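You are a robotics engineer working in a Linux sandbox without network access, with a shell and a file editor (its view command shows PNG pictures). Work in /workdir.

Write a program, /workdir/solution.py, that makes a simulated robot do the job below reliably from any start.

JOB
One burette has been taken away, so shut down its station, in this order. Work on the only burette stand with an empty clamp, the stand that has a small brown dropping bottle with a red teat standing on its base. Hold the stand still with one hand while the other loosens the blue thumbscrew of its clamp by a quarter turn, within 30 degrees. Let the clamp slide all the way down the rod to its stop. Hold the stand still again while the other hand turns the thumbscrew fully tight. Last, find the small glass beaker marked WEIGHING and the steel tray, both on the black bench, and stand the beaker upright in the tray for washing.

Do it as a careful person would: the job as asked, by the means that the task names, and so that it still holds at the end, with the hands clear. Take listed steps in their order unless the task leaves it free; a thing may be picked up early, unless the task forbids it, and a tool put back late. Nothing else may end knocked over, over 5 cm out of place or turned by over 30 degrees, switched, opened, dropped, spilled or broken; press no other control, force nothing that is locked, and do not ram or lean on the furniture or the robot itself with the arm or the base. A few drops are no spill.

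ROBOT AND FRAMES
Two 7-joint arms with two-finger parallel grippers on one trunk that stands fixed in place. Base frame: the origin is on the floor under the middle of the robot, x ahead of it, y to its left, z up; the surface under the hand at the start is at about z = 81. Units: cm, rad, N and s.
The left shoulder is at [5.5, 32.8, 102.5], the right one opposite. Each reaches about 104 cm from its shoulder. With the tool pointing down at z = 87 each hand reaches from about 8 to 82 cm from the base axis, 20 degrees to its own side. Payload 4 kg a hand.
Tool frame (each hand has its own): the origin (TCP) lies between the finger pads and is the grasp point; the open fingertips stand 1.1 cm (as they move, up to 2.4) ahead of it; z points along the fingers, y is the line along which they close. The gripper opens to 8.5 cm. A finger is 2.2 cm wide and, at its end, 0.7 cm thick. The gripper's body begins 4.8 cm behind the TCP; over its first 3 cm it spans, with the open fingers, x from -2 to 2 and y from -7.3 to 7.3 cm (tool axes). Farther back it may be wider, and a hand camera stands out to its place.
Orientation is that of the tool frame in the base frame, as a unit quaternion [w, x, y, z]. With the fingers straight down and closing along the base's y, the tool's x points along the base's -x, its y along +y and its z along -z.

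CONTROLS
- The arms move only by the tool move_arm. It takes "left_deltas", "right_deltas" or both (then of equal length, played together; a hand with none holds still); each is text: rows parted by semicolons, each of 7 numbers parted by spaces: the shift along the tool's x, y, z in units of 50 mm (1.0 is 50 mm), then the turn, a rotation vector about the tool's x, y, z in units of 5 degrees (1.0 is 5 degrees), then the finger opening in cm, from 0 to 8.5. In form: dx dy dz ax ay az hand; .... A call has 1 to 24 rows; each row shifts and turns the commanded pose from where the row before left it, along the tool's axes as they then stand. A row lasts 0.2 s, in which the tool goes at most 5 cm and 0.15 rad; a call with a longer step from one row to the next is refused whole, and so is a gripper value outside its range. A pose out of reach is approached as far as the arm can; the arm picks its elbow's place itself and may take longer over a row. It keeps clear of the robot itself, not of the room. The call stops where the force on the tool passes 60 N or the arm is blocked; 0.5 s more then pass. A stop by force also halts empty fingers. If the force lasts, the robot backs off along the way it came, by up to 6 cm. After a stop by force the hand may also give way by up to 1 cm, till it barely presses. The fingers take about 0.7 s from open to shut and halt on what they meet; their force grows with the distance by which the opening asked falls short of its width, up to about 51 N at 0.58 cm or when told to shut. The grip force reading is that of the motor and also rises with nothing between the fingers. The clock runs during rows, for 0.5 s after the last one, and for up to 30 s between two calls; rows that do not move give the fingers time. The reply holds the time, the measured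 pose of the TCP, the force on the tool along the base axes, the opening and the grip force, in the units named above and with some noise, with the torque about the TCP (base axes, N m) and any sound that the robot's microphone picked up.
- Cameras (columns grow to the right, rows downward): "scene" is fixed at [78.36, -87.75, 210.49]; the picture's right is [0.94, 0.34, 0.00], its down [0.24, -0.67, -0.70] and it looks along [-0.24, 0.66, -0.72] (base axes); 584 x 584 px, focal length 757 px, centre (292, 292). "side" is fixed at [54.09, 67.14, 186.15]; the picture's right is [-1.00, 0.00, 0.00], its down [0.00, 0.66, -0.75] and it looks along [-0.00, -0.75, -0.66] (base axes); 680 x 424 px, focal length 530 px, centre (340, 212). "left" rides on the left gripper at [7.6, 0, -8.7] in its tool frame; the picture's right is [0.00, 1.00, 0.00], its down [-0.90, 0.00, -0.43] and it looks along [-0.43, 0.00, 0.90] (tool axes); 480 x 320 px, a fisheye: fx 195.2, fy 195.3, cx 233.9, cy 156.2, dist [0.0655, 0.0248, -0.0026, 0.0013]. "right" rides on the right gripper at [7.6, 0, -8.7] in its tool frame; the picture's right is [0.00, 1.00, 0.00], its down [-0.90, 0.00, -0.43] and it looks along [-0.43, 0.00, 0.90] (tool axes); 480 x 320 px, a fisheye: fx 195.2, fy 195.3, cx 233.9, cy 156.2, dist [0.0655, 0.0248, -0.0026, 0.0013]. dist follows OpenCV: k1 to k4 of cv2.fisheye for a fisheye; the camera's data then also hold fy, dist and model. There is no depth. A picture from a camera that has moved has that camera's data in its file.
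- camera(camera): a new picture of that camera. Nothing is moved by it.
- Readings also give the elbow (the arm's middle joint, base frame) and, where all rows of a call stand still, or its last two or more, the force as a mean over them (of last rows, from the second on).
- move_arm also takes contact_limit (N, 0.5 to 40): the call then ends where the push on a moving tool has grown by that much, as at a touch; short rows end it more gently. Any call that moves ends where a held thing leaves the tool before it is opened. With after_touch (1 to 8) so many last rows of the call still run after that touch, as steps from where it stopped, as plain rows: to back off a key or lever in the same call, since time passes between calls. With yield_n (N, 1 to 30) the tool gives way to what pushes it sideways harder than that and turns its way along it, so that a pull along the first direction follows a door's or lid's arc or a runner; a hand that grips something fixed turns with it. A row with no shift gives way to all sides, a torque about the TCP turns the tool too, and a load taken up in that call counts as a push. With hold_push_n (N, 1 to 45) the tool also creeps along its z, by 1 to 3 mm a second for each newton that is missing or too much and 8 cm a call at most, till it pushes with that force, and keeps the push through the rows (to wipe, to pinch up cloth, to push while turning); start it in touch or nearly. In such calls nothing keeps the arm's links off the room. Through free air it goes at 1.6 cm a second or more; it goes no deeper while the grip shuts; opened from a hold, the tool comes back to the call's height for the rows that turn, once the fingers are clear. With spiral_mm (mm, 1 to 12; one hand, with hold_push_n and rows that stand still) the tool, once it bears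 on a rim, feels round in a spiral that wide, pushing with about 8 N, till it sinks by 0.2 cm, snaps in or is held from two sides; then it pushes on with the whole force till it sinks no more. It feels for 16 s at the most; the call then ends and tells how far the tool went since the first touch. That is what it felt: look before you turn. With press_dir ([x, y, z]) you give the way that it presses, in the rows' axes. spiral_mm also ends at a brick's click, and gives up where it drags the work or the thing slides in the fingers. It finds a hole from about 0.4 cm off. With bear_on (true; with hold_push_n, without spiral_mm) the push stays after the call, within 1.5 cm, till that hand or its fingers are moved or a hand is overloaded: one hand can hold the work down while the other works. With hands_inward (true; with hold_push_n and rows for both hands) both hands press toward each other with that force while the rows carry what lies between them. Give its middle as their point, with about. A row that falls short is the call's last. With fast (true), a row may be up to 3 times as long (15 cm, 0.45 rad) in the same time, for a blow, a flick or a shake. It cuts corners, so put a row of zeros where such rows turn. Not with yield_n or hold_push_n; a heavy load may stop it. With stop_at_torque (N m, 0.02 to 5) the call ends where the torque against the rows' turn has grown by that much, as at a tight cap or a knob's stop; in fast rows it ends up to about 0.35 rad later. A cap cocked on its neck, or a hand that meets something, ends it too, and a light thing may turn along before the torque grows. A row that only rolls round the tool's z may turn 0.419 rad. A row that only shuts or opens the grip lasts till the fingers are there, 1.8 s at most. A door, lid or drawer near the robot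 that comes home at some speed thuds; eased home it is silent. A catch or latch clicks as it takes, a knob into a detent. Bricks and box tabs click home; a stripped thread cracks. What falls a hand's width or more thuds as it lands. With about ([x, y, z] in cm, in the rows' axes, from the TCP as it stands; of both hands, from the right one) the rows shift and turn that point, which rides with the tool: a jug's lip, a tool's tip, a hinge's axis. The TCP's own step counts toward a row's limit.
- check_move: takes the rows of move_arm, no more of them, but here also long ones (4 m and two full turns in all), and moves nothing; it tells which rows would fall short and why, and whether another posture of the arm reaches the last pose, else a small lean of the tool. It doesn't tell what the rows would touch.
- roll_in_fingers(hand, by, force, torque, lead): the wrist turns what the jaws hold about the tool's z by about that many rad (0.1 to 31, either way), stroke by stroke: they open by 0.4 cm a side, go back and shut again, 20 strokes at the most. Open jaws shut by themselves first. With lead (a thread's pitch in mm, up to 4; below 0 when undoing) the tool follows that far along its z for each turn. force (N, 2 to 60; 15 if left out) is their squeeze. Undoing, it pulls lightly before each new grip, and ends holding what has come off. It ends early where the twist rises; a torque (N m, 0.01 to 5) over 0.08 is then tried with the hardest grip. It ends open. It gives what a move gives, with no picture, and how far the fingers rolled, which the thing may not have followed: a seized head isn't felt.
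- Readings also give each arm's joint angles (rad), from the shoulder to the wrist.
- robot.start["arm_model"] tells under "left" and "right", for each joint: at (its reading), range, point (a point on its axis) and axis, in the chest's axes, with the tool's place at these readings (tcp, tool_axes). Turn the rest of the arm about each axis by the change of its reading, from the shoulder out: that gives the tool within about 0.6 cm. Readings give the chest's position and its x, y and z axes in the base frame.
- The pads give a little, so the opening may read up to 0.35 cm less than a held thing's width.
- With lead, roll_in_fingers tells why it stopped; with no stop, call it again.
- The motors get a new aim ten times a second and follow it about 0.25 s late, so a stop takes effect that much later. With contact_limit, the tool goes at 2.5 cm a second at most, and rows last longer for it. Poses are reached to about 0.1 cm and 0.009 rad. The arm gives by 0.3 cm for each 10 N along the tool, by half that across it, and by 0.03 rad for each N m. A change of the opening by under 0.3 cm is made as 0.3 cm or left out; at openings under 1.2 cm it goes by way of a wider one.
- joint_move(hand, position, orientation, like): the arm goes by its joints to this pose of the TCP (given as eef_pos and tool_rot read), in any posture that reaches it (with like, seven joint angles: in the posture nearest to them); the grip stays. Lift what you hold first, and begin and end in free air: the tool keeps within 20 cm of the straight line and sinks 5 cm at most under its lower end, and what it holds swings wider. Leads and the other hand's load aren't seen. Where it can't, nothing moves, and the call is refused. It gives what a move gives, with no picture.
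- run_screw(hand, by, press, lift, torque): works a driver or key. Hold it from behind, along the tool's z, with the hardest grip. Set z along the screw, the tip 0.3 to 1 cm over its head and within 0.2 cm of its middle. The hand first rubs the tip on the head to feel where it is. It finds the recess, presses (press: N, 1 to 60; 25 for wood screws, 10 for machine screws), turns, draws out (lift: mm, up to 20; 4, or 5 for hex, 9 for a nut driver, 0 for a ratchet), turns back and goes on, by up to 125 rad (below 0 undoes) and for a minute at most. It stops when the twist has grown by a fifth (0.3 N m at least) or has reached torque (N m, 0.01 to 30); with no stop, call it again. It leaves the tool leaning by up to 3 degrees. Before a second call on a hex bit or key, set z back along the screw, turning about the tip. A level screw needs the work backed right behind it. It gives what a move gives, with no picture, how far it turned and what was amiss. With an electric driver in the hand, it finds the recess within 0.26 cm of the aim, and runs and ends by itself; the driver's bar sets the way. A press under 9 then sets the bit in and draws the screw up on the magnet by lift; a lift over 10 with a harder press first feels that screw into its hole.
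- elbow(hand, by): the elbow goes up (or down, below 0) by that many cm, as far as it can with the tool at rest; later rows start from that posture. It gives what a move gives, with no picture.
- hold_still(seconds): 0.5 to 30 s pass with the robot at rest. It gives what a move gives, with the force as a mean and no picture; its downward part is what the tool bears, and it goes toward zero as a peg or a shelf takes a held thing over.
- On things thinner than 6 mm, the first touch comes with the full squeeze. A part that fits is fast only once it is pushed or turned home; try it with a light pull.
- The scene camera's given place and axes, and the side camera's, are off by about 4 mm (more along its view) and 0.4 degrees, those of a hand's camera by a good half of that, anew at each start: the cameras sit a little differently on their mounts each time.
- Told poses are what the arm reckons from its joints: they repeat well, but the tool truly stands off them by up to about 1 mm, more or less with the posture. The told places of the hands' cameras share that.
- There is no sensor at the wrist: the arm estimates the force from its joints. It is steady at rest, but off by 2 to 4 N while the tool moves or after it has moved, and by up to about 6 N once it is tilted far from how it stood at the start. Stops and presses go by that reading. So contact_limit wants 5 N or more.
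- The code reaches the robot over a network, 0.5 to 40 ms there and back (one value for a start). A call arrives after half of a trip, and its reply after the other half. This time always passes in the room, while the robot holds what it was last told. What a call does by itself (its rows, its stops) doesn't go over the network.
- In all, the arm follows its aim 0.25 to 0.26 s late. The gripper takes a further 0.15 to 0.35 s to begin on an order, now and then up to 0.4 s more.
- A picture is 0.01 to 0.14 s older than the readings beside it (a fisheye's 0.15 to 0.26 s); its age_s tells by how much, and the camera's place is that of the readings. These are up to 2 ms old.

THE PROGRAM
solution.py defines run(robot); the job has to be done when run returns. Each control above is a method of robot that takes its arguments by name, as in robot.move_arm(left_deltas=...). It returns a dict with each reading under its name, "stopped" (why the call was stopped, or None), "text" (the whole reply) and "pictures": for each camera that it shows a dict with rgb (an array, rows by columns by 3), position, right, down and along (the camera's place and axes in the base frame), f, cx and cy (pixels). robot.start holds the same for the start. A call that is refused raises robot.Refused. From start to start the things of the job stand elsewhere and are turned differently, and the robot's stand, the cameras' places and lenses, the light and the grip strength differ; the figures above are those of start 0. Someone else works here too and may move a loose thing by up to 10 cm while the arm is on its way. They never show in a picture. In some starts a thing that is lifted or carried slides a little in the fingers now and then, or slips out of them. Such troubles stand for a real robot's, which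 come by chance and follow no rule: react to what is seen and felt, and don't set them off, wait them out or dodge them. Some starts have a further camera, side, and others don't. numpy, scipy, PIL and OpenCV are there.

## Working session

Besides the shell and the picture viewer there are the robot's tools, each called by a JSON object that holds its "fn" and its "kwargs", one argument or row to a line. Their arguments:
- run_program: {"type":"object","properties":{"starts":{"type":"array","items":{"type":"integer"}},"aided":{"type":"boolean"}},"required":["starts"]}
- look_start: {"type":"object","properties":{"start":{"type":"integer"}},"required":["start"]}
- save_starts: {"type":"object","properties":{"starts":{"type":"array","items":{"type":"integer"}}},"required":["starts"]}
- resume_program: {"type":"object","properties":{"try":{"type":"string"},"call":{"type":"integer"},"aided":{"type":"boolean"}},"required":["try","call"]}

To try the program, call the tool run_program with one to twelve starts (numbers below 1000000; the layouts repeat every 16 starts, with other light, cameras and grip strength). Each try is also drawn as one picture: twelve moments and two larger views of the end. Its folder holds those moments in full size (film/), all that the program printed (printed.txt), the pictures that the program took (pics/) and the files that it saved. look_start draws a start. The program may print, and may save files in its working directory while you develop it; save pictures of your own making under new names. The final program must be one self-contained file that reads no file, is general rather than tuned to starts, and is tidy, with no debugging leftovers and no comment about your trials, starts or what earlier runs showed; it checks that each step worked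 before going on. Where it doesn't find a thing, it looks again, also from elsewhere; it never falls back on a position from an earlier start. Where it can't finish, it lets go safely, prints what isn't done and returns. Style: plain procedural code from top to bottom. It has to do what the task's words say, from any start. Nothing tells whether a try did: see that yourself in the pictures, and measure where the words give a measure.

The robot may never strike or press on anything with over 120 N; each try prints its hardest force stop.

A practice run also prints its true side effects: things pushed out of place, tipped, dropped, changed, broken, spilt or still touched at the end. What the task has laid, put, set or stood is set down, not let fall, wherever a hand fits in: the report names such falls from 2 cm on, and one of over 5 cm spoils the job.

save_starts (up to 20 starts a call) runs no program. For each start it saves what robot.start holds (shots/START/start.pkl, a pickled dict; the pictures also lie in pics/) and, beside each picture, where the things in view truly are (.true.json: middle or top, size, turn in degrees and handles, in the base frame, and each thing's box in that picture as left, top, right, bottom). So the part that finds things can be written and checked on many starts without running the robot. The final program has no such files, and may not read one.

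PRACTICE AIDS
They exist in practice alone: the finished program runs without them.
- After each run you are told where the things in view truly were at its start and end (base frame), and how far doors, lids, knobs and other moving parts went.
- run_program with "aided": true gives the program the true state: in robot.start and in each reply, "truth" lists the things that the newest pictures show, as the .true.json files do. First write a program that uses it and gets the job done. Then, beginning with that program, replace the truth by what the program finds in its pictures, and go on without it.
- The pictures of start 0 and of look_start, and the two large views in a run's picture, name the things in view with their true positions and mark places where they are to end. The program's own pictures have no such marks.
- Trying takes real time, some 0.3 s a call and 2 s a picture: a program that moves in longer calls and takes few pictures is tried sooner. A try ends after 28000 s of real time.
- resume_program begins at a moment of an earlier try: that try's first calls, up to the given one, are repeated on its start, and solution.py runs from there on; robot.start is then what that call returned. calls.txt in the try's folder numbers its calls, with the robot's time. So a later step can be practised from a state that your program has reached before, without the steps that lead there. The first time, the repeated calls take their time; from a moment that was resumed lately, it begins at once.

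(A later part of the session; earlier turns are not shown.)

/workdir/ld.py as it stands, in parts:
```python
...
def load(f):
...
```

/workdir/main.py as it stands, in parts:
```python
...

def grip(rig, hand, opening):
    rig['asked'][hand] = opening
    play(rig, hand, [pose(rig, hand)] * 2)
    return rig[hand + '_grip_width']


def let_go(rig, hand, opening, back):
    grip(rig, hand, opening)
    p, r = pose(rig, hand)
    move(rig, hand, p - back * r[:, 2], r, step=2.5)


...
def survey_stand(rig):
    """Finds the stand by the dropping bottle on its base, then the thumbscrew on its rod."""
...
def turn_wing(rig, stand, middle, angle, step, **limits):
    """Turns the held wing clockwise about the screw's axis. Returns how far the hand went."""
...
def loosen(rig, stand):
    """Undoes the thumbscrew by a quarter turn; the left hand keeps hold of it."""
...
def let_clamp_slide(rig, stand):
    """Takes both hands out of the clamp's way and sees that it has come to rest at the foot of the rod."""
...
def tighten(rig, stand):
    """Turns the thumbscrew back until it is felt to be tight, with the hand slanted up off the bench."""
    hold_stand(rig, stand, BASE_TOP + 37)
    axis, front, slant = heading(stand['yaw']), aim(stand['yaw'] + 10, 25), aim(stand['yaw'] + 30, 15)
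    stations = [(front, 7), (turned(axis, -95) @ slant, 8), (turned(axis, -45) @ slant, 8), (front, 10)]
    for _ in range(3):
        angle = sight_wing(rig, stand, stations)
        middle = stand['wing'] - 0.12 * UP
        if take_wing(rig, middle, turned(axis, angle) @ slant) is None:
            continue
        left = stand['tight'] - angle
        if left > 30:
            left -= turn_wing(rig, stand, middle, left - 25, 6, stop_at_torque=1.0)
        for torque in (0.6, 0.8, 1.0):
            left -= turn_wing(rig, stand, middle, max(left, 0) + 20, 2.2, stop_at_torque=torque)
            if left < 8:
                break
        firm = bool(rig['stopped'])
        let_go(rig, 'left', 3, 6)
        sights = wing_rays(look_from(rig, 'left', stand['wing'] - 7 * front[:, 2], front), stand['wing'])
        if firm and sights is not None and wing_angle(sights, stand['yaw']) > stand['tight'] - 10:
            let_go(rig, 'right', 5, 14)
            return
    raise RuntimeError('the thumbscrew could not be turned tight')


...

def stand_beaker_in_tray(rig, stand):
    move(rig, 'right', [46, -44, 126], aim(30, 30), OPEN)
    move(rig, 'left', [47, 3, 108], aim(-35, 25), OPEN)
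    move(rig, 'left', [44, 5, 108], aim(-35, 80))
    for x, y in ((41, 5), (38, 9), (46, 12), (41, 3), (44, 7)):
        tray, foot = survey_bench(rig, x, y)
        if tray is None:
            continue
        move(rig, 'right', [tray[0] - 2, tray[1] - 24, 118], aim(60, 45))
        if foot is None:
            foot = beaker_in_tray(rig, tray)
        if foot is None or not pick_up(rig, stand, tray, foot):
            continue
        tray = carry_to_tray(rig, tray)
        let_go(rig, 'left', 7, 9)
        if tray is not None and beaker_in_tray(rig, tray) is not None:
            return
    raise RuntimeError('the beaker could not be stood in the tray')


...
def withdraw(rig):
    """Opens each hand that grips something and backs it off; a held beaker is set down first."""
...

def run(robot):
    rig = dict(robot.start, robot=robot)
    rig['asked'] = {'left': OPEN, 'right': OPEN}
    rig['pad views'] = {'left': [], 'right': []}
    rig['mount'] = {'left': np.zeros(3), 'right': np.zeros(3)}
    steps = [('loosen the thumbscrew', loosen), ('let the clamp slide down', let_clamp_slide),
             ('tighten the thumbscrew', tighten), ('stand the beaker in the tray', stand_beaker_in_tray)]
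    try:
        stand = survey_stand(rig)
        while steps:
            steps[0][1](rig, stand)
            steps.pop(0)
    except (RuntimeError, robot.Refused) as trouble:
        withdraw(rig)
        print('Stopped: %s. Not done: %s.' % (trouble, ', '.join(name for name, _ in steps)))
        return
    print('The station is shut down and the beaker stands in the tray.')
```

```bash
cd /workdir && python3 - <<'E'
s = open('main.py').read()
def rep(a, b):
    global s
    assert s.count(a) == 1, a
    s = s.replace(a, b)
rep('''    steps = [('loosen the thumbscrew', loosen), ('let the clamp slide down', let_clamp_slide),
             ('tighten the thumbscrew', tighten), ('stand the beaker in the tray', stand_beaker_in_tray)]
    try:
        stand = survey_stand(rig)
        while steps:
            steps[0][1](rig, stand)
            steps.pop(0)
    except (RuntimeError, robot.Refused) as trouble:
        withdraw(rig)
        print('Stopped: %s. Not done: %s.' % (trouble, ', '.join(name for name, _ in steps)))
''', '''    to_do = ['loosen the thumbscrew', 'let the clamp down', 'tighten the thumbscrew', 'stand the beaker in the tray']
    try:
        stand = survey_stand(rig)
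        loosen(rig, stand)
        to_do.pop(0)
        let_clamp_slide(rig, stand)
        to_do.pop(0)
        tighten(rig, stand)
        to_do.pop(0)
        stand_beaker_in_tray(rig, stand)
    except (RuntimeError, robot.Refused) as trouble:
        withdraw(rig)
        print('Stopped: %s. Not done: %s.' % (trouble, ', '.join(to_do)))
''')
rep('''        left = stand['tight'] - angle
        if left > 30:
            left -= turn_wing(rig, stand, middle, left - 25, 6, stop_at_torque=1.0)
        for torque in (0.6, 0.8, 1.0):
            left -= turn_wing(rig, stand, middle, max(left, 0) + 20, 2.2, stop_at_torque=torque)
            if left < 8:
''', '''        to_go = stand['tight'] - angle
        if to_go > 30:
            to_go -= turn_wing(rig, stand, middle, to_go - 25, 6, stop_at_torque=1.0)
        for torque in (0.6, 0.8, 1.0):
            to_go -= turn_wing(rig, stand, middle, max(to_go, 0) + 20, 2.2, stop_at_torque=torque)
            if to_go < 8:
''')
rep('''def stand_beaker_in_tray(rig, stand):
''', '''def stand_beaker_in_tray(rig, stand):
    """Finds the beaker and the tray and sets the one in the other, starting over if the beaker is lost on the way."""
''')
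rep('''def grip(rig, hand, opening):
''', '''def grip(rig, hand, opening):
    """Drives a hand's fingers to an opening. Returns the width that they reach."""
''')
rep('''def let_go(rig, hand, opening, back):
''', '''def let_go(rig, hand, opening, back):
    """Opens a hand and draws it straight back."""
''')
rep('''def run(robot):
''', '''def run(robot):
    # The rig holds the robot, its latest readings, the openings asked for and the hand cameras' corrections.
''')
open('main.py', 'w').write(s)
E
awk 'length>120' main.py; python3 -m pyflakes main.py 2>/dev/null; python3 -c "import ast;ast.parse(open('main.py').read())"; wc -l main.py; cp main.py solution.py; cp main.py good_v4.py; sed -n '/^# -* the beaker$/,$p' solution.py
```

```text
759 main.py
# ---------------------------------------------------------------- the beaker

def survey_bench(rig, x, y):
    """Looks down on the bench for the tray and the beaker; each is None if it is not seen."""
    views = [look_from(rig, 'left', [x, y + side, 108], aim(0, 80)) for side in (-19, 0, 19)]
    tray, tray_clarity = find_tray(views, [47, 0], [20, 50])
    foot, foot_clarity = find_beaker(views, [47, 12], [22, 38], 0.3, BENCH)
    return (tray if tray_clarity > 0.25 else None), (foot if foot_clarity > 0.25 else None)


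def follow_tray(view, tray):
    """The tray's place as a view shows it, or else the last known one."""
    seen, clarity = find_tray([view], tray, [12, 12])
    return seen if clarity > 0.4 else tray


def choose_grasp(stand, tray, foot, blocked):
    """The heading and pitch that keep the hand off the tray's walls and the stands and the wrist in easy reach."""
    fingers = grid([-1.1, 1.1], [-4.5, -2.3, 2.3, 4.5], [-2.6, 2.0])
    outline = np.vstack([fingers, [9.8, 0, -8.7]])
    best_pitch = 62 if gap_to_tray(tray, foot) > 0 else 80

    def merit(grasp):
        yaw, pitch = grasp
        axes = aim(yaw, pitch)
        gaps = gap_to_tray(tray, foot + fingers @ axes.T)
        room = min(np.maximum(gaps, -gaps - TRAY_WALL).min(),
                   ((stand['front'] - foot - outline @ axes.T) @ heading(stand['yaw'])).min(), 1.2)
        reach = np.linalg.norm(foot + BEAKER_GRIP * UP - WRIST_BEHIND * axes[:, 2] - LEFT_SHOULDER)
        strain = 0.3 * max(36 - reach, reach - 64, 0) + 0.003 * (abs(yaw) + abs(pitch - best_pitch))
        return room - strain - 2 * sum(abs(yaw - other) < 25 for other in blocked)

    return max([(yaw, pitch) for pitch in (50, 62, 75, 90) for yaw in range(-30, pitch + 1, 15)], key=merit)


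def holds_beaker(rig):
    return rig['asked']['left'] == 0 and 4.0 < rig['left_grip_width'] < 5.2


def take_beaker(rig, stand, tray, foot):
    """Comes down on the beaker in stages, starting again if it was moved. Returns whether it is held."""
    # Against the tray's bright steel the rim is fainter, most of all from close by.
    stages, faintest = ((16, 10, 6), 0.5) if gap_to_tray(tray, foot) > 0 else ((16,), 0.35)
    blocked = []
    for _ in range(6):
        yaw, pitch = choose_grasp(stand, tray, foot, blocked)
        axes = aim(yaw, pitch)
        for back in stages:
            view = look_from(rig, 'left', foot + BEAKER_GRIP * UP - back * axes[:, 2], axes)
            seen, clarity = find_beaker([view], foot, [13, 13], 0.15, foot[2])
            if clarity < faintest:
                return False
            moved, foot = np.linalg.norm(seen - foot), seen
            if moved > 1.2:
                break
        else:
            move(rig, 'left', foot + BEAKER_GRIP * UP - 6 * axes[:, 2], axes, 7)
            if feel_to(rig, 'left', foot + BEAKER_GRIP * UP, axes, 0.5):
                blocked.append(yaw)
            else:
                grip(rig, 'left', 0)
                if holds_beaker(rig):
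                    return True
            let_go(rig, 'left', 7, 7)
    return False


def carry(rig, place, axes, step):
    """Moves the beaker to a point above the tray's rim, however low it hangs. Returns whether it is still held."""
    try:
        move(rig, 'left', [*place[:2], CARRY_HEIGHT], axes, step=step)
    except RuntimeError:
        grip(rig, 'left', 0)
        if holds_beaker(rig):
            raise
    if not holds_beaker(rig):
        print('The beaker slipped out of the fingers.')
    return holds_beaker(rig)


def sits_well(rig):
    """Whether the held beaker's rim is seen level and about as high as it was when the fingers shut."""
    x, y, z = pose(rig, 'left')[0] + (BEAKER_HEIGHT - BEAKER_GRIP) * UP
    near = np.arange(-1, 1.01, 0.125)
    rims = grid(x + near, y + near, z + np.arange(-5, 1.01, 0.125), [BEAKER_RADIUS])
    scores = rim_score(look(rig, 'left'), rims, False)
    return scores.max() > 0.42 and rims[np.argmax(scores), 2] > z - 1.2


def set_down(rig):
    """Lowers the held beaker until it touches."""
    p, r = pose(rig, 'left')
    if not feel_to(rig, 'left', np.array([*p[:2], TRAY_FLOOR + BEAKER_GRIP + 2]), r, 0.4):
        feel_to(rig, 'left', np.array([*p[:2], BENCH + BEAKER_GRIP - 0.4]), r, 0.15)


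def pick_up(rig, stand, tray, foot):
    """Lifts the beaker; if it slides in the fingers it is put back and taken afresh. Returns whether it is held."""
    for last_try in (False, False, True):
        if not take_beaker(rig, stand, tray, foot):
            return False
        p, r = pose(rig, 'left')
        if carry(rig, p, r, 1.5):
            if last_try or sits_well(rig):
                return True
            set_down(rig)
        let_go(rig, 'left', 7, 7)
        foot = np.array([*p[:2], foot[2]])
    return False


def carry_to_tray(rig, tray):
    """Sets the beaker down in the tray, which the right camera watches. Returns the tray, or None after a slip."""
    axes = aim(-45, np.degrees(np.arccos(pose(rig, 'left')[1][2, 0])))
    for _ in range(5):
        aimed = tray
        if not carry(rig, aimed, axes, 2.5):
            return None
        tray = follow_tray(look(rig, 'right'), tray)
        if np.linalg.norm(tray[:2] - aimed[:2]) < 1.5:
            set_down(rig)
            tray = follow_tray(look(rig, 'right'), tray)
            if holds_beaker(rig) and np.linalg.norm(tray[:2] - aimed[:2]) < 2.5:
                return tray
            if not carry(rig, aimed, axes, 1.5):
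                return None
    raise RuntimeError('the beaker could not be brought down into the tray')


def beaker_in_tray(rig, tray):
    """Looks into the tray from a few sides for the upright beaker's rim. Returns where it stands, or None."""
    for yaw, pitch in ((-45, 80), (-45, 62), (-10, 62), (-25, 50)):
        axes = aim(yaw, pitch)
        view = look_from(rig, 'left', [*tray[:2], TRAY_FLOOR + BEAKER_GRIP] - 13 * axes[:, 2], axes)
        seen, tray_clarity = find_tray([view], tray, [12, 12])
        foot, foot_clarity = find_beaker([view], seen, [7, 7], 0.15, TRAY_FLOOR)
        if tray_clarity > 0.55 and foot_clarity > 0.4 and gap_to_tray(seen, foot) < -4.5:
            return foot
    return None


def stand_beaker_in_tray(rig, stand):
    """Finds the beaker and the tray and sets the one in the other, starting over if the beaker is lost on the way."""
    move(rig, 'right', [46, -44, 126], aim(30, 30), OPEN)
    move(rig, 'left', [47, 3, 108], aim(-35, 25), OPEN)
    move(rig, 'left', [44, 5, 108], aim(-35, 80))
    for x, y in ((41, 5), (38, 9), (46, 12), (41, 3), (44, 7)):
        tray, foot = survey_bench(rig, x, y)
        if tray is None:
            continue
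        move(rig, 'right', [tray[0] - 2, tray[1] - 24, 118], aim(60, 45))
        if foot is None:
            foot = beaker_in_tray(rig, tray)
        if foot is None or not pick_up(rig, stand, tray, foot):
            continue
        tray = carry_to_tray(rig, tray)
        let_go(rig, 'left', 7, 9)
        if tray is not None and beaker_in_tray(rig, tray) is not None:
            return
    raise RuntimeError('the beaker could not be stood in the tray')


# ---------------------------------------------------------------- the job

def withdraw(rig):
    """Opens each hand that grips something and backs it off; a held beaker is set down first."""
    for hand in ('right', 'left'):
        if rig['asked'][hand] < OPEN:
            try:
                if hand == 'left' and holds_beaker(rig):
                    set_down(rig)
                let_go(rig, hand, min(OPEN, rig[hand + '_grip_width'] + 2.5), 12)
            except (RuntimeError, rig['robot'].Refused):
                print('The %s hand could not back off.' % hand)


def run(robot):
    # The rig holds the robot, its latest readings, the openings asked for and the hand cameras' corrections.
    rig = dict(robot.start, robot=robot)
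    rig['asked'] = {'left': OPEN, 'right': OPEN}
    rig['pad views'] = {'left': [], 'right': []}
    rig['mount'] = {'left': np.zeros(3), 'right': np.zeros(3)}
    to_do = ['loosen the thumbscrew', 'let the clamp down', 'tighten the thumbscrew', 'stand the beaker in the tray']
    try:
        stand = survey_stand(rig)
        loosen(rig, stand)
        to_do.pop(0)
        let_clamp_slide(rig, stand)
        to_do.pop(0)
        tighten(rig, stand)
        to_do.pop(0)
        stand_beaker_in_tray(rig, stand)
    except (RuntimeError, robot.Refused) as trouble:
        withdraw(rig)
        print('Stopped: %s. Not done: %s.' % (trouble, ', '.join(to_do)))
        return
    print('The station is shut down and the beaker stands in the tray.')
```

{"fn": "run_program", "kwargs": {
  "starts": [53,54,55,56,57,58,59,60]
}}

```text
start 53: the program ran to its end; ended at 167 s after 98 calls; force stops 0; side effects: none; picture: runs/030_start53/film.png
truly, at the start (base frame, cm): burette stand middle [78.2, 15.6, 111.9], turned -90.0 degrees; third stand thumbscrew middle [73.0, 17.6, 134.4], turned to 0.0 degrees (shut 0.0, open 180.0); third stand burette clamp middle [76.5, 16.8, 134.4], slid to -0.0 (shut 0.0, open 43.0); weighing beaker middle [59.4, 1.5, 84.0], turned -109.0 degrees; steel tray top [47.0, -10.0, 81.3], turned -90.0 degrees; small glass funnel middle [50.0, -35.0, 86.1], turned -90.0 degrees; alkali burette pinch bead middle [74.0, 42.6, 120.5], slid to -0.0 (shut 0.0, open 0.2); steel tray middle [47.0, -10.0, 83.1], turned -90.0 degrees; upturned acid burette clamp lever middle [73.9, -25.0, 134.4], turned to -0.5 degrees (shut 0.0, open 35.0); third stand free clamp lever middle [74.0, 23.1, 134.4], turned to -12.0 degrees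 (shut 0.0, open 35.0); acid burette stopcock middle [71.6, 61.2, 119.9], turned to 0.0 degrees (shut 0.0, open 90.0); fourth stand thumbscrew middle [73.0, -16.6, 134.1], turned to -0.0 degrees (shut 0.0, open 180.0); alkali burette clamp lever middle [73.9, 44.2, 136.7], turned to -0.5 degrees (shut 0.0, open 35.0)
truly, at the end (base frame, cm): burette stand middle [78.2, 15.6, 111.9], turned -90.0 degrees; third stand thumbscrew middle [73.0, 16.2, 91.4], turned to 0.0 degrees (shut 0.0, open 180.0); third stand burette clamp middle [76.5, 15.4, 91.4], slid to 43.0 (shut 0.0, open 43.0); weighing beaker middle [47.1, -10.0, 84.4], turned -158.0 degrees; steel tray top [47.0, -10.0, 81.3], turned -90.0 degrees; steel tray middle [47.0, -10.0, 83.1], turned -90.0 degrees; small glass funnel middle [50.0, -35.0, 86.1], turned -90.0 degrees; upturned alkali burette clamp lever middle [73.9, 7.3, 91.4], turned to -12.0 degrees (shut 0.0, open 35.0); upturned acid burette clamp lever middle [73.9, -25.0, 134.4], turned to -0.5 degrees (shut 0.0, open 35.0); burette stand middle [78.2, -14.7, 111.7], turned -90.0 degrees; fourth stand thumbscrew middle [73.0, -16.6, 134.1], turned to -0.0 degrees (shut 0.0, open 180.0); fourth stand burette clamp middle [76.5, -16.7, 134.1], slid to 0.0 (shut 0.0, open 42.0); upturned acid burette middle [74.0, -28.7, 147.0], turned 91.0 degrees; beaker middle [85.3, -35.8, 116.7], turned -122.0 degrees; amber alkali burette clamp lever middle [73.9, -8.7, 133.9], turned to -0.5 degrees (shut 0.0, open 35.0); third stand free clamp lever middle [73.9, 21.8, 91.4], turned to -12.0 degrees (shut 0.0, open 35.0)
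truly, parts that move: third stand thumbscrew turns from 0 (shut) to 180 (open) degrees: 0 at the start, 0 to 104.6 on the way, 0 at the end; third stand burette clamp slides from 0 (shut) to 430 (open) mm: -0 at the start, -0 to 430 on the way, 430 at the end; alkali burette pinch bead slides from 0 (shut) to 2 (open) mm: -0 at the start, -0 to -0 on the way, -0 at the end; upturned acid burette clamp lever turns from 0 (shut) to 35 (open) degrees: -0.5 at the start, -0.5 to -0.5 on the way, -0.5 at the end; third stand free clamp lever turns from 0 (shut) to 35 (open) degrees: -12 at the start, -12 to -12 on the way, -12 at the end; acid burette stopcock turns from 0 (shut) to 90 (open) degrees: 0 at the start, 0 to 0 on the way, 0 at the end; fourth stand thumbscrew turns from 0 (shut) to 180 (open) degrees: -0 at the start, -0 to -0 on the way, -0 at the end; alkali burette clamp lever turns from 0 (shut) to 35 (open) degrees: -0.5 at the start, -0.5 to -0.5 on the way, -0.5 at the end
The station is shut down and the beaker stands in the tray.

start 54: the program ran to its end; ended at 153 s after 88 calls; force stops 0; side effects: none; picture: runs/030_start54/film.png
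truly, at the start (base frame, cm): burette stand middle [78.2, 5.6, 111.9], turned -90.0 degrees; third stand thumbscrew middle [73.0, 7.6, 134.4], turned to 0.0 degrees (shut 0.0, open 180.0); third stand burette clamp middle [76.5, 6.8, 134.4], slid to -0.0 (shut 0.0, open 43.0); weighing beaker middle [52.3, 12.3, 84.0], turned -145.0 degrees; steel tray top [47.0, -20.0, 81.3], turned -90.0 degrees; small glass funnel middle [50.0, -45.0, 86.1], turned -90.0 degrees; steel tray middle [47.0, -20.0, 83.1], turned -90.0 degrees; alkali burette pinch bead middle [74.0, 32.6, 120.5], slid to -0.0 (shut 0.0, open 0.2); fourth stand thumbscrew middle [73.0, -26.6, 134.1], turned to -0.0 degrees (shut 0.0, open 180.0); upturned acid burette clamp lever middle [73.9, -35.0, 134.4], turned to -0.5 degrees (shut 0.0, open 35.0); second stand thumbscrew middle [73.0, 41.3, 136.7], turned to 0.0 degrees (shut 0.0, open 180.0); alkali burette clamp lever middle [73.9, 34.2, 136.7], turned to -0.5 degrees (shut 0.0, open 35.0); amber alkali burette clamp lever middle [73.9, -18.7, 133.9], turned to -0.5 degrees (shut 0.0, open 35.0)
truly, at the end (base frame, cm): burette stand middle [78.2, 5.6, 111.9], turned -90.0 degrees; third stand thumbscrew middle [73.0, 6.3, 91.4], turned to 0.0 degrees (shut 0.0, open 180.0); third stand burette clamp middle [76.5, 5.4, 91.4], slid to 43.0 (shut 0.0, open 43.0); weighing beaker middle [47.1, -20.1, 84.4], turned 169.0 degrees; steel tray top [47.0, -20.0, 81.3], turned -90.0 degrees; steel tray middle [47.0, -20.0, 83.1], turned -90.0 degrees; small glass funnel middle [50.0, -45.0, 86.1], turned -90.0 degrees; upturned alkali burette clamp lever middle [73.9, -2.6, 91.4], turned to -12.0 degrees (shut 0.0, open 35.0); upturned acid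 burette clamp lever middle [73.9, -35.0, 134.4], turned to -0.5 degrees (shut 0.0, open 35.0); burette stand middle [78.2, -24.7, 111.7], turned -90.0 degrees; fourth stand thumbscrew middle [73.0, -26.6, 134.1], turned to -0.0 degrees (shut 0.0, open 180.0); fourth stand burette clamp middle [76.5, -26.7, 134.1], slid to 0.0 (shut 0.0, open 42.0); upturned acid burette middle [74.0, -38.7, 147.0], turned 91.0 degrees; beaker middle [85.3, -45.8, 116.7], turned -122.0 degrees; amber alkali burette clamp lever middle [73.9, -18.7, 133.9], turned to -0.5 degrees (shut 0.0, open 35.0); third stand free clamp lever middle [73.9, 11.8, 91.4], turned to -12.0 degrees (shut 0.0, open 35.0)
truly, parts that move: third stand thumbscrew turns from 0 (shut) to 180 (open) degrees: 0 at the start, 0 to 104.3 on the way, 0 at the end; third stand burette clamp slides from 0 (shut) to 430 (open) mm: -0 at the start, -0 to 430 on the way, 430 at the end; alkali burette pinch bead slides from 0 (shut) to 2 (open) mm: -0 at the start, -0 to -0 on the way, -0 at the end; fourth stand thumbscrew turns from 0 (shut) to 180 (open) degrees: -0 at the start, -0 to -0 on the way, -0 at the end; upturned acid burette clamp lever turns from 0 (shut) to 35 (open) degrees: -0.5 at the start, -0.5 to -0.5 on the way, -0.5 at the end; second stand thumbscrew turns from 0 (shut) to 180 (open) degrees: 0 at the start, 0 to 0 on the way, 0 at the end; alkali burette clamp lever turns from 0 (shut) to 35 (open) degrees: -0.5 at the start, -0.5 to -0.5 on the way, -0.5 at the end; amber alkali burette clamp lever turns from 0 (shut) to 35 (open) degrees: -0.5 at the start, -0.5 to -0.5 on the way, -0.5 at the end
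The station is shut down and the beaker stands in the tray.

start 55: the program ran to its end; ended at 174 s after 104 calls; force stops 0; side effects: none; picture: runs/030_start55/film.png
truly, at the start (base frame, cm): burette stand middle [78.2, 15.6, 111.9], turned -90.0 degrees; third stand thumbscrew middle [73.0, 17.6, 134.4], turned to 0.0 degrees (shut 0.0, open 180.0); third stand burette clamp middle [76.5, 16.8, 134.4], slid to -0.0 (shut 0.0, open 43.0); weighing beaker middle [59.4, 24.3, 84.0], turned -157.0 degrees; steel tray top [47.0, -10.0, 81.3], turned -90.0 degrees; small glass funnel middle [50.0, -35.0, 86.1], turned -90.0 degrees; alkali burette pinch bead middle [74.0, 42.6, 120.5], slid to -0.0 (shut 0.0, open 0.2); steel tray middle [47.0, -10.0, 83.1], turned -90.0 degrees; upturned acid burette clamp lever middle [73.9, -25.0, 134.4], turned to -0.5 degrees (shut 0.0, open 35.0); third stand free clamp lever middle [74.0, 23.1, 134.4], turned to -12.0 degrees (shut 0.0, open 35.0); acid burette stopcock middle [71.6, 61.2, 119.9], turned to 0.0 degrees (shut 0.0, open 90.0); fourth stand thumbscrew middle [73.0, -16.6, 134.1], turned to -0.0 degrees (shut 0.0, open 180.0); alkali burette clamp lever middle [73.9, 44.2, 136.7], turned to -0.5 degrees (shut 0.0, open 35.0)
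truly, at the end (base frame, cm): burette stand middle [78.2, 15.6, 111.9], turned -90.0 degrees; third stand thumbscrew middle [73.0, 16.2, 91.4], turned to 0.0 degrees (shut 0.0, open 180.0); third stand burette clamp middle [76.5, 15.4, 91.4], slid to 43.0 (shut 0.0, open 43.0); weighing beaker middle [47.4, -10.2, 84.4], turned 158.0 degrees; steel tray top [47.0, -10.0, 81.3], turned -90.0 degrees; steel tray middle [47.0, -10.0, 83.1], turned -90.0 degrees; small glass funnel middle [50.0, -35.0, 86.1], turned -90.0 degrees; upturned alkali burette clamp lever middle [73.9, 7.3, 91.4], turned to -12.0 degrees (shut 0.0, open 35.0); upturned acid burette clamp lever middle [73.9, -25.0, 134.4], turned to -0.5 degrees (shut 0.0, open 35.0); burette stand middle [78.2, -14.7, 111.7], turned -90.0 degrees; fourth stand thumbscrew middle [73.0, -16.6, 134.1], turned to -0.0 degrees (shut 0.0, open 180.0); fourth stand burette clamp middle [76.5, -16.7, 134.1], slid to 0.0 (shut 0.0, open 42.0); upturned acid burette middle [74.0, -28.7, 147.0], turned 91.0 degrees; beaker middle [85.3, -35.8, 116.7], turned -122.0 degrees; amber alkali burette clamp lever middle [73.9, -8.7, 133.9], turned to -0.5 degrees (shut 0.0, open 35.0); third stand free clamp lever middle [73.9, 21.8, 91.4], turned to -12.0 degrees (shut 0.0, open 35.0)
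truly, parts that move: third stand thumbscrew turns from 0 (shut) to 180 (open) degrees: 0 at the start, 0 to 104.6 on the way, 0 at the end; third stand burette clamp slides from 0 (shut) to 430 (open) mm: -0 at the start, -0 to 430 on the way, 430 at the end; alkali burette pinch bead slides from 0 (shut) to 2 (open) mm: -0 at the start, -0 to -0 on the way, -0 at the end; upturned acid burette clamp lever turns from 0 (shut) to 35 (open) degrees: -0.5 at the start, -0.5 to -0.5 on the way, -0.5 at the end; third stand free clamp lever turns from 0 (shut) to 35 (open) degrees: -12 at the start, -12 to -12 on the way, -12 at the end; acid burette stopcock turns from 0 (shut) to 90 (open) degrees: 0 at the start, 0 to 0 on the way, 0 at the end; fourth stand thumbscrew turns from 0 (shut) to 180 (open) degrees: -0 at the start, -0 to -0 on the way, -0 at the end; alkali burette clamp lever turns from 0 (shut) to 35 (open) degrees: -0.5 at the start, -0.5 to -0.5 on the way, -0.5 at the end
The station is shut down and the beaker stands in the tray.

start 56: the program ran to its end; ended at 150 s after 84 calls; force stops 0; side effects: none; picture: runs/030_start56/film.png
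truly, at the start (base frame, cm): burette stand middle [73.2, 10.6, 111.9], turned -90.0 degrees; third stand thumbscrew middle [68.0, 12.6, 134.4], turned to 0.0 degrees (shut 0.0, open 180.0); third stand burette clamp middle [71.5, 11.8, 134.4], slid to -0.0 (shut 0.0, open 43.0); weighing beaker middle [41.7, 28.1, 84.0], turned -138.0 degrees; steel tray top [42.0, -15.0, 81.3], turned -90.0 degrees; small glass funnel middle [45.0, -40.0, 86.1], turned -90.0 degrees; steel tray middle [42.0, -15.0, 83.1], turned -90.0 degrees; acid burette stopcock middle [66.6, 56.2, 119.9], turned to 0.0 degrees (shut 0.0, open 90.0); upturned acid burette clamp lever middle [68.9, -30.0, 134.4], turned to -0.5 degrees (shut 0.0, open 35.0); fourth stand thumbscrew middle [68.0, -21.6, 134.1], turned to -0.0 degrees (shut 0.0, open 180.0); alkali burette clamp lever middle [68.9, 39.2, 136.7], turned to -0.5 degrees (shut 0.0, open 35.0); second stand thumbscrew middle [68.0, 46.3, 136.7], turned to 0.0 degrees (shut 0.0, open 180.0); third stand free clamp lever middle [69.0, 18.1, 134.4], turned to -12.0 degrees (shut 0.0, open 35.0); fourth stand burette clamp middle [71.5, -21.7, 134.1], slid to 0.0 (shut 0.0, open 42.0); amber alkali burette clamp lever middle [68.9, -13.7, 133.9], turned to -0.5 degrees (shut 0.0, open 35.0); second stand burette clamp middle [71.5, 46.4, 136.7], slid to 0.0 (shut 0.0, open 45.0)
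truly, at the end (base frame, cm): burette stand middle [73.2, 10.6, 111.9], turned -90.0 degrees; third stand thumbscrew middle [68.0, 11.2, 91.4], turned to 0.3 degrees (shut 0.0, open 180.0); third stand burette clamp middle [71.5, 10.4, 91.4], slid to 43.0 (shut 0.0, open 43.0); weighing beaker middle [41.9, -15.1, 84.4], turned 177.0 degrees; steel tray top [42.0, -15.0, 81.3], turned -90.0 degrees; steel tray middle [42.0, -15.0, 83.1], turned -90.0 degrees; small glass funnel middle [45.0, -40.0, 86.1], turned -90.0 degrees; upturned alkali burette clamp lever middle [68.9, 2.3, 91.4], turned to -12.0 degrees (shut 0.0, open 35.0); upturned acid burette clamp lever middle [68.9, -30.0, 134.4], turned to -0.5 degrees (shut 0.0, open 35.0); burette stand middle [73.2, -19.7, 111.7], turned -90.0 degrees; right cupboard left drawer middle [49.2, -5.7, 63.2], slid to 1.4 (shut 0.0, open 36.0); fourth stand thumbscrew middle [68.0, -21.6, 134.1], turned to -0.0 degrees (shut 0.0, open 180.0); fourth stand burette clamp middle [71.5, -21.7, 134.1], slid to 0.0 (shut 0.0, open 42.0); upturned acid burette middle [69.0, -33.7, 147.0], turned 91.0 degrees; beaker middle [80.3, -40.8, 116.7], turned -122.0 degrees; amber alkali burette clamp lever middle [68.9, -13.7, 133.9], turned to -0.5 degrees (shut 0.0, open 35.0)
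truly, parts that move: third stand thumbscrew turns from 0 (shut) to 180 (open) degrees: 0 at the start, 0 to 103.4 on the way, 0.3 at the end; third stand burette clamp slides from 0 (shut) to 430 (open) mm: -0 at the start, -0 to 430 on the way, 430 at the end; acid burette stopcock turns from 0 (shut) to 90 (open) degrees: 0 at the start, 0 to 0 on the way, 0 at the end; upturned acid burette clamp lever turns from 0 (shut) to 35 (open) degrees: -0.5 at the start, -0.5 to -0.5 on the way, -0.5 at the end; fourth stand thumbscrew turns from 0 (shut) to 180 (open) degrees: -0 at the start, -0 to -0 on the way, -0 at the end; alkali burette clamp lever turns from 0 (shut) to 35 (open) degrees: -0.5 at the start, -0.5 to -0.5 on the way, -0.5 at the end; second stand thumbscrew turns from 0 (shut) to 180 (open) degrees: 0 at the start, 0 to 0 on the way, 0 at the end; third stand free clamp lever turns from 0 (shut) to 35 (open) degrees: -12 at the start, -12 to -12 on the way, -12 at the end
The station is shut down and the beaker stands in the tray.

start 57: the program ran to its end; ended at 148 s after 84 calls; force stops 0; side effects: none; picture: runs/030_start57/film.png
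truly, at the start (base frame, cm): burette stand middle [73.2, 5.6, 111.9], turned -90.0 degrees; third stand thumbscrew middle [68.0, 7.6, 134.4], turned to 0.0 degrees (shut 0.0, open 180.0); third stand burette clamp middle [71.5, 6.8, 134.4], slid to -0.0 (shut 0.0, open 43.0); weighing beaker middle [54.7, 20.2, 84.0], turned 72.0 degrees; steel tray top [42.0, -20.0, 81.3], turned -90.0 degrees; small glass funnel middle [45.0, -45.0, 86.1], turned -90.0 degrees; steel tray middle [42.0, -20.0, 83.1], turned -90.0 degrees; acid burette stopcock middle [66.6, 51.2, 119.9], turned to 0.0 degrees (shut 0.0, open 90.0); fourth stand thumbscrew middle [68.0, -26.6, 134.1], turned to -0.0 degrees (shut 0.0, open 180.0); upturned acid burette clamp lever middle [68.9, -35.0, 134.4], turned to -0.5 degrees (shut 0.0, open 35.0); alkali burette clamp lever middle [68.9, 34.2, 136.7], turned to -0.5 degrees (shut 0.0, open 35.0); second stand thumbscrew middle [68.0, 41.3, 136.7], turned to 0.0 degrees (shut 0.0, open 180.0); amber alkali burette clamp lever middle [68.9, -18.7, 133.9], turned to -0.5 degrees (shut 0.0, open 35.0); fourth stand burette clamp middle [71.5, -26.7, 134.1], slid to 0.0 (shut 0.0, open 42.0); acid burette clamp lever middle [68.9, 48.8, 136.6], turned to -0.6 degrees (shut 0.0, open 35.0); second stand burette clamp middle [71.5, 41.4, 136.7], slid to 0.0 (shut 0.0, open 45.0)
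truly, at the end (base frame, cm): burette stand middle [73.2, 5.6, 111.9], turned -90.0 degrees; third stand thumbscrew middle [68.0, 6.2, 91.4], turned to 0.0 degrees (shut 0.0, open 180.0); third stand burette clamp middle [71.5, 5.4, 91.4], slid to 43.0 (shut 0.0, open 43.0); weighing beaker middle [42.2, -19.9, 84.4], turned 27.0 degrees; steel tray top [42.0, -20.0, 81.3], turned -90.0 degrees; steel tray middle [42.0, -20.0, 83.1], turned -90.0 degrees; small glass funnel middle [45.0, -45.0, 86.1], turned -90.0 degrees; upturned alkali burette clamp lever middle [68.9, -2.7, 91.4], turned to -12.0 degrees (shut 0.0, open 35.0); upturned acid burette clamp lever middle [68.9, -35.0, 134.4], turned to -0.5 degrees (shut 0.0, open 35.0); burette stand middle [73.2, -24.7, 111.7], turned -90.0 degrees; fourth stand thumbscrew middle [68.0, -26.6, 134.1], turned to -0.0 degrees (shut 0.0, open 180.0); fourth stand burette clamp middle [71.5, -26.7, 134.1], slid to 0.0 (shut 0.0, open 42.0); upturned acid burette middle [69.0, -38.7, 147.0], turned 91.0 degrees; beaker middle [80.3, -45.8, 116.7], turned -122.0 degrees; amber alkali burette clamp lever middle [68.9, -18.7, 133.9], turned to -0.5 degrees (shut 0.0, open 35.0); third stand free clamp lever middle [68.9, 11.8, 91.4], turned to -12.0 degrees (shut 0.0, open 35.0)
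truly, parts that move: third stand thumbscrew turns from 0 (shut) to 180 (open) degrees: 0 at the start, 0 to 105 on the way, 0 at the end; third stand burette clamp slides from 0 (shut) to 430 (open) mm: -0 at the start, -0 to 430 on the way, 430 at the end; acid burette stopcock turns from 0 (shut) to 90 (open) degrees: 0 at the start, 0 to 0 on the way, 0 at the end; fourth stand thumbscrew turns from 0 (shut) to 180 (open) degrees: -0 at the start, -0 to -0 on the way, -0 at the end; upturned acid burette clamp lever turns from 0 (shut) to 35 (open) degrees: -0.5 at the start, -0.5 to -0.5 on the way, -0.5 at the end; alkali burette clamp lever turns from 0 (shut) to 35 (open) degrees: -0.5 at the start, -0.5 to -0.5 on the way, -0.5 at the end; second stand thumbscrew turns from 0 (shut) to 180 (open) degrees: 0 at the start, 0 to 0 on the way, 0 at the end; amber alkali burette clamp lever turns from 0 (shut) to 35 (open) degrees: -0.5 at the start, -0.5 to -0.5 on the way, -0.5 at the end
The station is shut down and the beaker stands in the tray.

start 58: the program ran to its end; ended at 144 s after 84 calls; force stops 0; side effects: none; picture: runs/030_start58/film.png
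truly, at the start (base frame, cm): burette stand middle [73.2, 5.6, 111.9], turned -90.0 degrees; third stand thumbscrew middle [68.0, 7.6, 134.4], turned to 0.0 degrees (shut 0.0, open 180.0); third stand burette clamp middle [71.5, 6.8, 134.4], slid to -0.0 (shut 0.0, open 43.0); weighing beaker middle [47.2, 18.7, 84.0], turned -77.0 degrees; steel tray top [42.0, -20.0, 81.3], turned -90.0 degrees; small glass funnel middle [45.0, -45.0, 86.1], turned -90.0 degrees; steel tray middle [42.0, -20.0, 83.1], turned -90.0 degrees; acid burette stopcock middle [66.6, 51.2, 119.9], turned to 0.0 degrees (shut 0.0, open 90.0); fourth stand thumbscrew middle [68.0, -26.6, 134.1], turned to -0.0 degrees (shut 0.0, open 180.0); upturned acid burette clamp lever middle [68.9, -35.0, 134.4], turned to -0.5 degrees (shut 0.0, open 35.0); alkali burette clamp lever middle [68.9, 34.2, 136.7], turned to -0.5 degrees (shut 0.0, open 35.0); second stand thumbscrew middle [68.0, 41.3, 136.7], turned to 0.0 degrees (shut 0.0, open 180.0); amber alkali burette clamp lever middle [68.9, -18.7, 133.9], turned to -0.5 degrees (shut 0.0, open 35.0); fourth stand burette clamp middle [71.5, -26.7, 134.1], slid to 0.0 (shut 0.0, open 42.0); acid burette clamp lever middle [68.9, 48.8, 136.6], turned to -0.6 degrees (shut 0.0, open 35.0); second stand burette clamp middle [71.5, 41.4, 136.7], slid to 0.0 (shut 0.0, open 45.0)
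truly, at the end (base frame, cm): burette stand middle [73.1, 5.6, 111.9], turned -90.0 degrees; third stand thumbscrew middle [67.9, 6.2, 91.4], turned to 0.2 degrees (shut 0.0, open 180.0); third stand burette clamp middle [71.5, 5.4, 91.4], slid to 43.0 (shut 0.0, open 43.0); weighing beaker middle [41.8, -19.8, 84.4], turned -121.0 degrees; steel tray top [42.0, -20.0, 81.3], turned -90.0 degrees; steel tray middle [42.0, -20.0, 83.1], turned -90.0 degrees; small glass funnel middle [45.0, -45.0, 86.1], turned -90.0 degrees; upturned alkali burette clamp lever middle [68.9, -2.7, 91.4], turned to -12.0 degrees (shut 0.0, open 35.0); upturned acid burette clamp lever middle [68.9, -35.0, 134.4], turned to -0.5 degrees (shut 0.0, open 35.0); burette stand middle [73.2, -24.7, 111.7], turned -90.0 degrees; right cupboard left drawer middle [49.2, -10.7, 63.2], slid to 1.4 (shut 0.0, open 36.0); fourth stand thumbscrew middle [68.0, -26.6, 134.1], turned to -0.0 degrees (shut 0.0, open 180.0); fourth stand burette clamp middle [71.5, -26.7, 134.1], slid to 0.0 (shut 0.0, open 42.0); upturned acid burette middle [69.0, -38.7, 147.0], turned 91.0 degrees; beaker middle [80.3, -45.8, 116.7], turned -122.0 degrees; amber alkali burette clamp lever middle [68.9, -18.7, 133.9], turned to -0.5 degrees (shut 0.0, open 35.0)
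truly, parts that move: third stand thumbscrew turns from 0 (shut) to 180 (open) degrees: 0 at the start, 0 to 103.6 on the way, 0.2 at the end; third stand burette clamp slides from 0 (shut) to 430 (open) mm: -0 at the start, -0 to 430 on the way, 430 at the end; acid burette stopcock turns from 0 (shut) to 90 (open) degrees: 0 at the start, 0 to 0 on the way, 0 at the end; fourth stand thumbscrew turns from 0 (shut) to 180 (open) degrees: -0 at the start, -0 to -0 on the way, -0 at the end; upturned acid burette clamp lever turns from 0 (shut) to 35 (open) degrees: -0.5 at the start, -0.5 to -0.5 on the way, -0.5 at the end; alkali burette clamp lever turns from 0 (shut) to 35 (open) degrees: -0.5 at the start, -0.5 to -0.5 on the way, -0.5 at the end; second stand thumbscrew turns from 0 (shut) to 180 (open) degrees: 0 at the start, 0 to 0 on the way, 0 at the end; amber alkali burette clamp lever turns from 0 (shut) to 35 (open) degrees: -0.5 at the start, -0.5 to -0.5 on the way, -0.5 at the end
The station is shut down and the beaker stands in the tray.

start 59: the program ran to its end; ended at 153 s after 90 calls; force stops 0; side effects: none; picture: runs/030_start59/film.png
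truly, at the start (base frame, cm): burette stand middle [73.2, 10.6, 111.9], turned -90.0 degrees; third stand thumbscrew middle [68.0, 12.6, 134.4], turned to 0.0 degrees (shut 0.0, open 180.0); third stand burette clamp middle [71.5, 11.8, 134.4], slid to -0.0 (shut 0.0, open 43.0); weighing beaker middle [37.1, 26.4, 84.0], turned 60.0 degrees; steel tray top [42.0, -15.0, 81.3], turned -90.0 degrees; small glass funnel middle [45.0, -40.0, 86.1], turned -90.0 degrees; steel tray middle [42.0, -15.0, 83.1], turned -90.0 degrees; acid burette stopcock middle [66.6, 56.2, 119.9], turned to 0.0 degrees (shut 0.0, open 90.0); upturned acid burette clamp lever middle [68.9, -30.0, 134.4], turned to -0.5 degrees (shut 0.0, open 35.0); fourth stand thumbscrew middle [68.0, -21.6, 134.1], turned to -0.0 degrees (shut 0.0, open 180.0); alkali burette clamp lever middle [68.9, 39.2, 136.7], turned to -0.5 degrees (shut 0.0, open 35.0); second stand thumbscrew middle [68.0, 46.3, 136.7], turned to 0.0 degrees (shut 0.0, open 180.0); third stand free clamp lever middle [69.0, 18.1, 134.4], turned to -12.0 degrees (shut 0.0, open 35.0); fourth stand burette clamp middle [71.5, -21.7, 134.1], slid to 0.0 (shut 0.0, open 42.0); amber alkali burette clamp lever middle [68.9, -13.7, 133.9], turned to -0.5 degrees (shut 0.0, open 35.0); second stand burette clamp middle [71.5, 46.4, 136.7], slid to 0.0 (shut 0.0, open 45.0)
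truly, at the end (base frame, cm): burette stand middle [73.2, 10.6, 111.9], turned -90.0 degrees; third stand thumbscrew middle [68.0, 11.2, 91.4], turned to 0.0 degrees (shut 0.0, open 180.0); third stand burette clamp middle [71.5, 10.4, 91.4], slid to 43.0 (shut 0.0, open 43.0); weighing beaker middle [42.1, -15.1, 84.4], turned 14.0 degrees; steel tray top [42.0, -15.0, 81.3], turned -90.0 degrees; steel tray middle [42.0, -15.0, 83.1], turned -90.0 degrees; small glass funnel middle [45.0, -40.0, 86.1], turned -90.0 degrees; upturned alkali burette clamp lever middle [68.9, 2.3, 91.4], turned to -12.0 degrees (shut 0.0, open 35.0); upturned acid burette clamp lever middle [68.9, -30.0, 134.4], turned to -0.5 degrees (shut 0.0, open 35.0); burette stand middle [73.2, -19.7, 111.7], turned -90.0 degrees; fourth stand thumbscrew middle [68.0, -21.6, 134.1], turned to -0.0 degrees (shut 0.0, open 180.0); fourth stand burette clamp middle [71.5, -21.7, 134.1], slid to 0.0 (shut 0.0, open 42.0); upturned acid burette middle [69.0, -33.7, 147.0], turned 91.0 degrees; beaker middle [80.3, -40.8, 116.7], turned -122.0 degrees; amber alkali burette clamp lever middle [68.9, -13.7, 133.9], turned to -0.5 degrees (shut 0.0, open 35.0); third stand free clamp lever middle [68.9, 16.8, 91.4], turned to -12.0 degrees (shut 0.0, open 35.0)
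truly, parts that move: third stand thumbscrew turns from 0 (shut) to 180 (open) degrees: 0 at the start, 0 to 104 on the way, 0 at the end; third stand burette clamp slides from 0 (shut) to 430 (open) mm: -0 at the start, -0 to 430 on the way, 430 at the end; acid burette stopcock turns from 0 (shut) to 90 (open) degrees: 0 at the start, 0 to 0 on the way, 0 at the end; upturned acid burette clamp lever turns from 0 (shut) to 35 (open) degrees: -0.5 at the start, -0.5 to -0.5 on the way, -0.5 at the end; fourth stand thumbscrew turns from 0 (shut) to 180 (open) degrees: -0 at the start, -0 to -0 on the way, -0 at the end; alkali burette clamp lever turns from 0 (shut) to 35 (open) degrees: -0.5 at the start, -0.5 to -0.5 on the way, -0.5 at the end; second stand thumbscrew turns from 0 (shut) to 180 (open) degrees: 0 at the start, 0 to 0 on the way, 0 at the end; third stand free clamp lever turns from 0 (shut) to 35 (open) degrees: -12 at the start, -12 to -12 on the way, -12 at the end
The station is shut down and the beaker stands in the tray.

start 60: the program ran to its end; ended at 145 s after 84 calls; force stops 0; side effects: none; picture: runs/030_start60/film.png
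truly, at the start (base frame, cm): burette stand middle [68.2, 5.6, 111.9], turned -90.0 degrees; third stand thumbscrew middle [63.0, 7.6, 134.4], turned to 0.0 degrees (shut 0.0, open 180.0); third stand burette clamp middle [66.5, 6.8, 134.4], slid to -0.0 (shut 0.0, open 43.0); weighing beaker middle [54.5, 0.6, 84.0], turned 154.0 degrees; steel tray top [37.0, -20.0, 81.3], turned -90.0 degrees; alkali burette pinch bead middle [64.0, 32.6, 120.5], slid to -0.0 (shut 0.0, open 0.2); small glass funnel middle [40.0, -45.0, 86.1], turned -90.0 degrees; steel tray middle [37.0, -20.0, 83.1], turned -90.0 degrees; fourth stand thumbscrew middle [63.0, -26.6, 134.1], turned to -0.0 degrees (shut 0.0, open 180.0); upturned acid burette clamp lever middle [63.9, -35.0, 134.4], turned to -0.5 degrees (shut 0.0, open 35.0); alkali burette clamp lever middle [63.9, 34.2, 136.7], turned to -0.5 degrees (shut 0.0, open 35.0); second stand thumbscrew middle [63.0, 41.3, 136.7], turned to 0.0 degrees (shut 0.0, open 180.0); fourth stand burette clamp middle [66.5, -26.7, 134.1], slid to 0.0 (shut 0.0, open 42.0); amber alkali burette clamp lever middle [63.9, -18.7, 133.9], turned to -0.5 degrees (shut 0.0, open 35.0); second stand burette clamp middle [66.5, 41.4, 136.7], slid to 0.0 (shut 0.0, open 45.0); acid burette clamp lever middle [63.9, 48.8, 136.6], turned to -0.6 degrees (shut 0.0, open 35.0)
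truly, at the end (base frame, cm): burette stand middle [68.2, 5.6, 111.9], turned -90.0 degrees; third stand thumbscrew middle [63.0, 6.2, 91.4], turned to 0.0 degrees (shut 0.0, open 180.0); third stand burette clamp middle [66.5, 5.4, 91.4], slid to 43.0 (shut 0.0, open 43.0); weighing beaker middle [37.4, -19.8, 84.4], turned 109.0 degrees; steel tray top [37.0, -20.0, 81.3], turned -90.0 degrees; steel tray middle [37.0, -20.0, 83.1], turned -90.0 degrees; small glass funnel middle [40.0, -45.0, 86.1], turned -90.0 degrees; upturned alkali burette clamp lever middle [63.9, -2.7, 91.4], turned to -12.0 degrees (shut 0.0, open 35.0); upturned acid burette clamp lever middle [63.9, -35.0, 134.4], turned to -0.5 degrees (shut 0.0, open 35.0); burette stand middle [68.2, -24.7, 111.7], turned -90.0 degrees; fourth stand thumbscrew middle [63.0, -26.6, 134.1], turned to -0.0 degrees (shut 0.0, open 180.0); fourth stand burette clamp middle [66.5, -26.7, 134.1], slid to 0.0 (shut 0.0, open 42.0); upturned acid burette middle [64.0, -38.7, 147.0], turned 91.0 degrees; beaker middle [75.3, -45.8, 116.7], turned -122.0 degrees; amber alkali burette clamp lever middle [63.9, -18.7, 133.9], turned to -0.5 degrees (shut 0.0, open 35.0); third stand free clamp lever middle [63.9, 11.8, 91.4], turned to -12.0 degrees (shut 0.0, open 35.0)
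truly, parts that move: third stand thumbscrew turns from 0 (shut) to 180 (open) degrees: 0 at the start, 0 to 104.6 on the way, 0 at the end; third stand burette clamp slides from 0 (shut) to 430 (open) mm: -0 at the start, -0 to 430 on the way, 430 at the end; alkali burette pinch bead slides from 0 (shut) to 2 (open) mm: -0 at the start, -0 to -0 on the way, -0 at the end; fourth stand thumbscrew turns from 0 (shut) to 180 (open) degrees: -0 at the start, -0 to -0 on the way, -0 at the end; upturned acid burette clamp lever turns from 0 (shut) to 35 (open) degrees: -0.5 at the start, -0.5 to -0.5 on the way, -0.5 at the end; alkali burette clamp lever turns from 0 (shut) to 35 (open) degrees: -0.5 at the start, -0.5 to -0.5 on the way, -0.5 at the end; second stand thumbscrew turns from 0 (shut) to 180 (open) degrees: 0 at the start, 0 to 0 on the way, 0 at the end; fourth stand burette clamp slides from 0 (shut) to 420 (open) mm: 0 at the start, 0 to 0 on the way, 0 at the end
The station is shut down and the beaker stands in the tray.
```

```bash
cd /workdir; python3 - <<'E'
import json,glob
seen=set()
for f in glob.glob('shots/**/*.true.json',recursive=True)+glob.glob('start0/**/*.true.json',recursive=True):
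    for t in json.load(open(f))['things']:
        if 'drawer' in t['name'] or 'door' in t['name']: seen.add((t['name'],t.get('now')))
print(sorted(seen))
E
ls runs/030_start55; for s in 53 55 59; do echo == $s; tail -n +58 runs/030_start$s/calls.txt | cut -c1-90 | awk '{printf "%s | ", $0}' | tr -s ' ' | cut -c1-2600; echo; done
```

```text
[]
calls.txt
film
film.png
pics
printed.txt
solution.py
== 53
58 110.9 s move_arm | 59 110.9 s camera | 60 112.8 s move_arm | 61 112.8 s camera | 62 114.7 s move_arm | 63 114.7 s camera | 64 118.8 s move_arm | 65 121.1 s move_arm | 66 121.1 s camera | 67 122.5 s move_arm | 68 122.5 s camera | 69 124.0 s move_arm | 70 124.0 s camera | 71 125.2 s move_arm | 72 128.2 s move_arm | 73 129.9 s move_arm | 74 132.2 s move_arm | 75 132.3 s camera | 76 136.5 s move_arm | 77 137.8 s move_arm | 78 139.3 s move_arm | 79 140.6 s move_arm | 80 140.6 s camera | 81 142.0 s move_arm | 82 142.0 s camera | 83 143.5 s move_arm | 84 143.5 s camera | 85 144.8 s move_arm | 86 147.9 s move_arm | 87 149.5 s move_arm | 88 151.8 s move_arm | 89 151.8 s camera | 90 154.2 s move_arm | 91 154.2 s camera | 92 158.4 s move_arm | 93 162.6 s move_arm | 94 162.6 s camera | 95 163.8 s move_arm | 96 165.5 s move_arm | 97 167.0 s move_arm | 98 167.0 s camera | 

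== 55
58 111.4 s move_arm | 59 111.5 s camera | 60 113.4 s move_arm | 61 113.4 s camera | 62 115.3 s move_arm | 63 115.3 s camera | 64 119.4 s move_arm | 65 121.1 s move_arm | 66 121.1 s camera | 67 122.6 s move_arm | 68 122.6 s camera | 69 124.1 s move_arm | 70 124.1 s camera | 71 126.0 s move_arm | 72 126.0 s camera | 73 127.5 s move_arm | 74 127.5 s camera | 75 128.8 s move_arm | 76 128.8 s camera | 77 130.0 s move_arm | 78 132.9 s move_arm | 79 134.8 s move_arm | 80 137.1 s move_arm | 81 137.1 s camera | 82 141.2 s move_arm | 83 142.3 s move_arm | 84 143.8 s move_arm | 85 145.2 s move_arm | 86 145.2 s camera | 87 146.7 s move_arm | 88 146.7 s camera | 89 148.2 s move_arm | 90 148.2 s camera | 91 149.5 s move_arm | 92 152.6 s move_arm | 93 154.4 s move_arm | 94 156.7 s move_arm | 95 156.7 s camera | 96 161.3 s move_arm | 97 161.3 s camera | 98 165.6 s move_arm | 99 169.7 s move_arm | 100 169.7 s camera | 101 171.1 s move_arm | 102 172.8 s move_arm | 103 174.3 s move_arm | 104 174.3 s camera | 

== 59
58 110.4 s move_arm | 59 110.4 s camera | 60 112.3 s move_arm | 61 112.3 s camera | 62 114.2 s move_arm | 63 114.2 s camera | 64 118.2 s move_arm | 65 119.7 s move_arm | 66 119.7 s camera | 67 121.1 s move_arm | 68 121.2 s camera | 69 122.6 s move_arm | 70 122.6 s camera | 71 124.5 s move_arm | 72 124.5 s camera | 73 126.0 s move_arm | 74 126.0 s camera | 75 127.2 s move_arm | 76 127.2 s camera | 77 128.6 s move_arm | 78 131.7 s move_arm | 79 133.5 s move_arm | 80 135.8 s move_arm | 81 135.8 s camera | 82 139.6 s move_arm | 83 139.6 s camera | 84 143.9 s move_arm | 85 148.2 s move_arm | 86 148.2 s camera | 87 149.6 s move_arm | 88 151.3 s move_arm | 89 152.7 s move_arm | 90 152.7 s camera | 
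```

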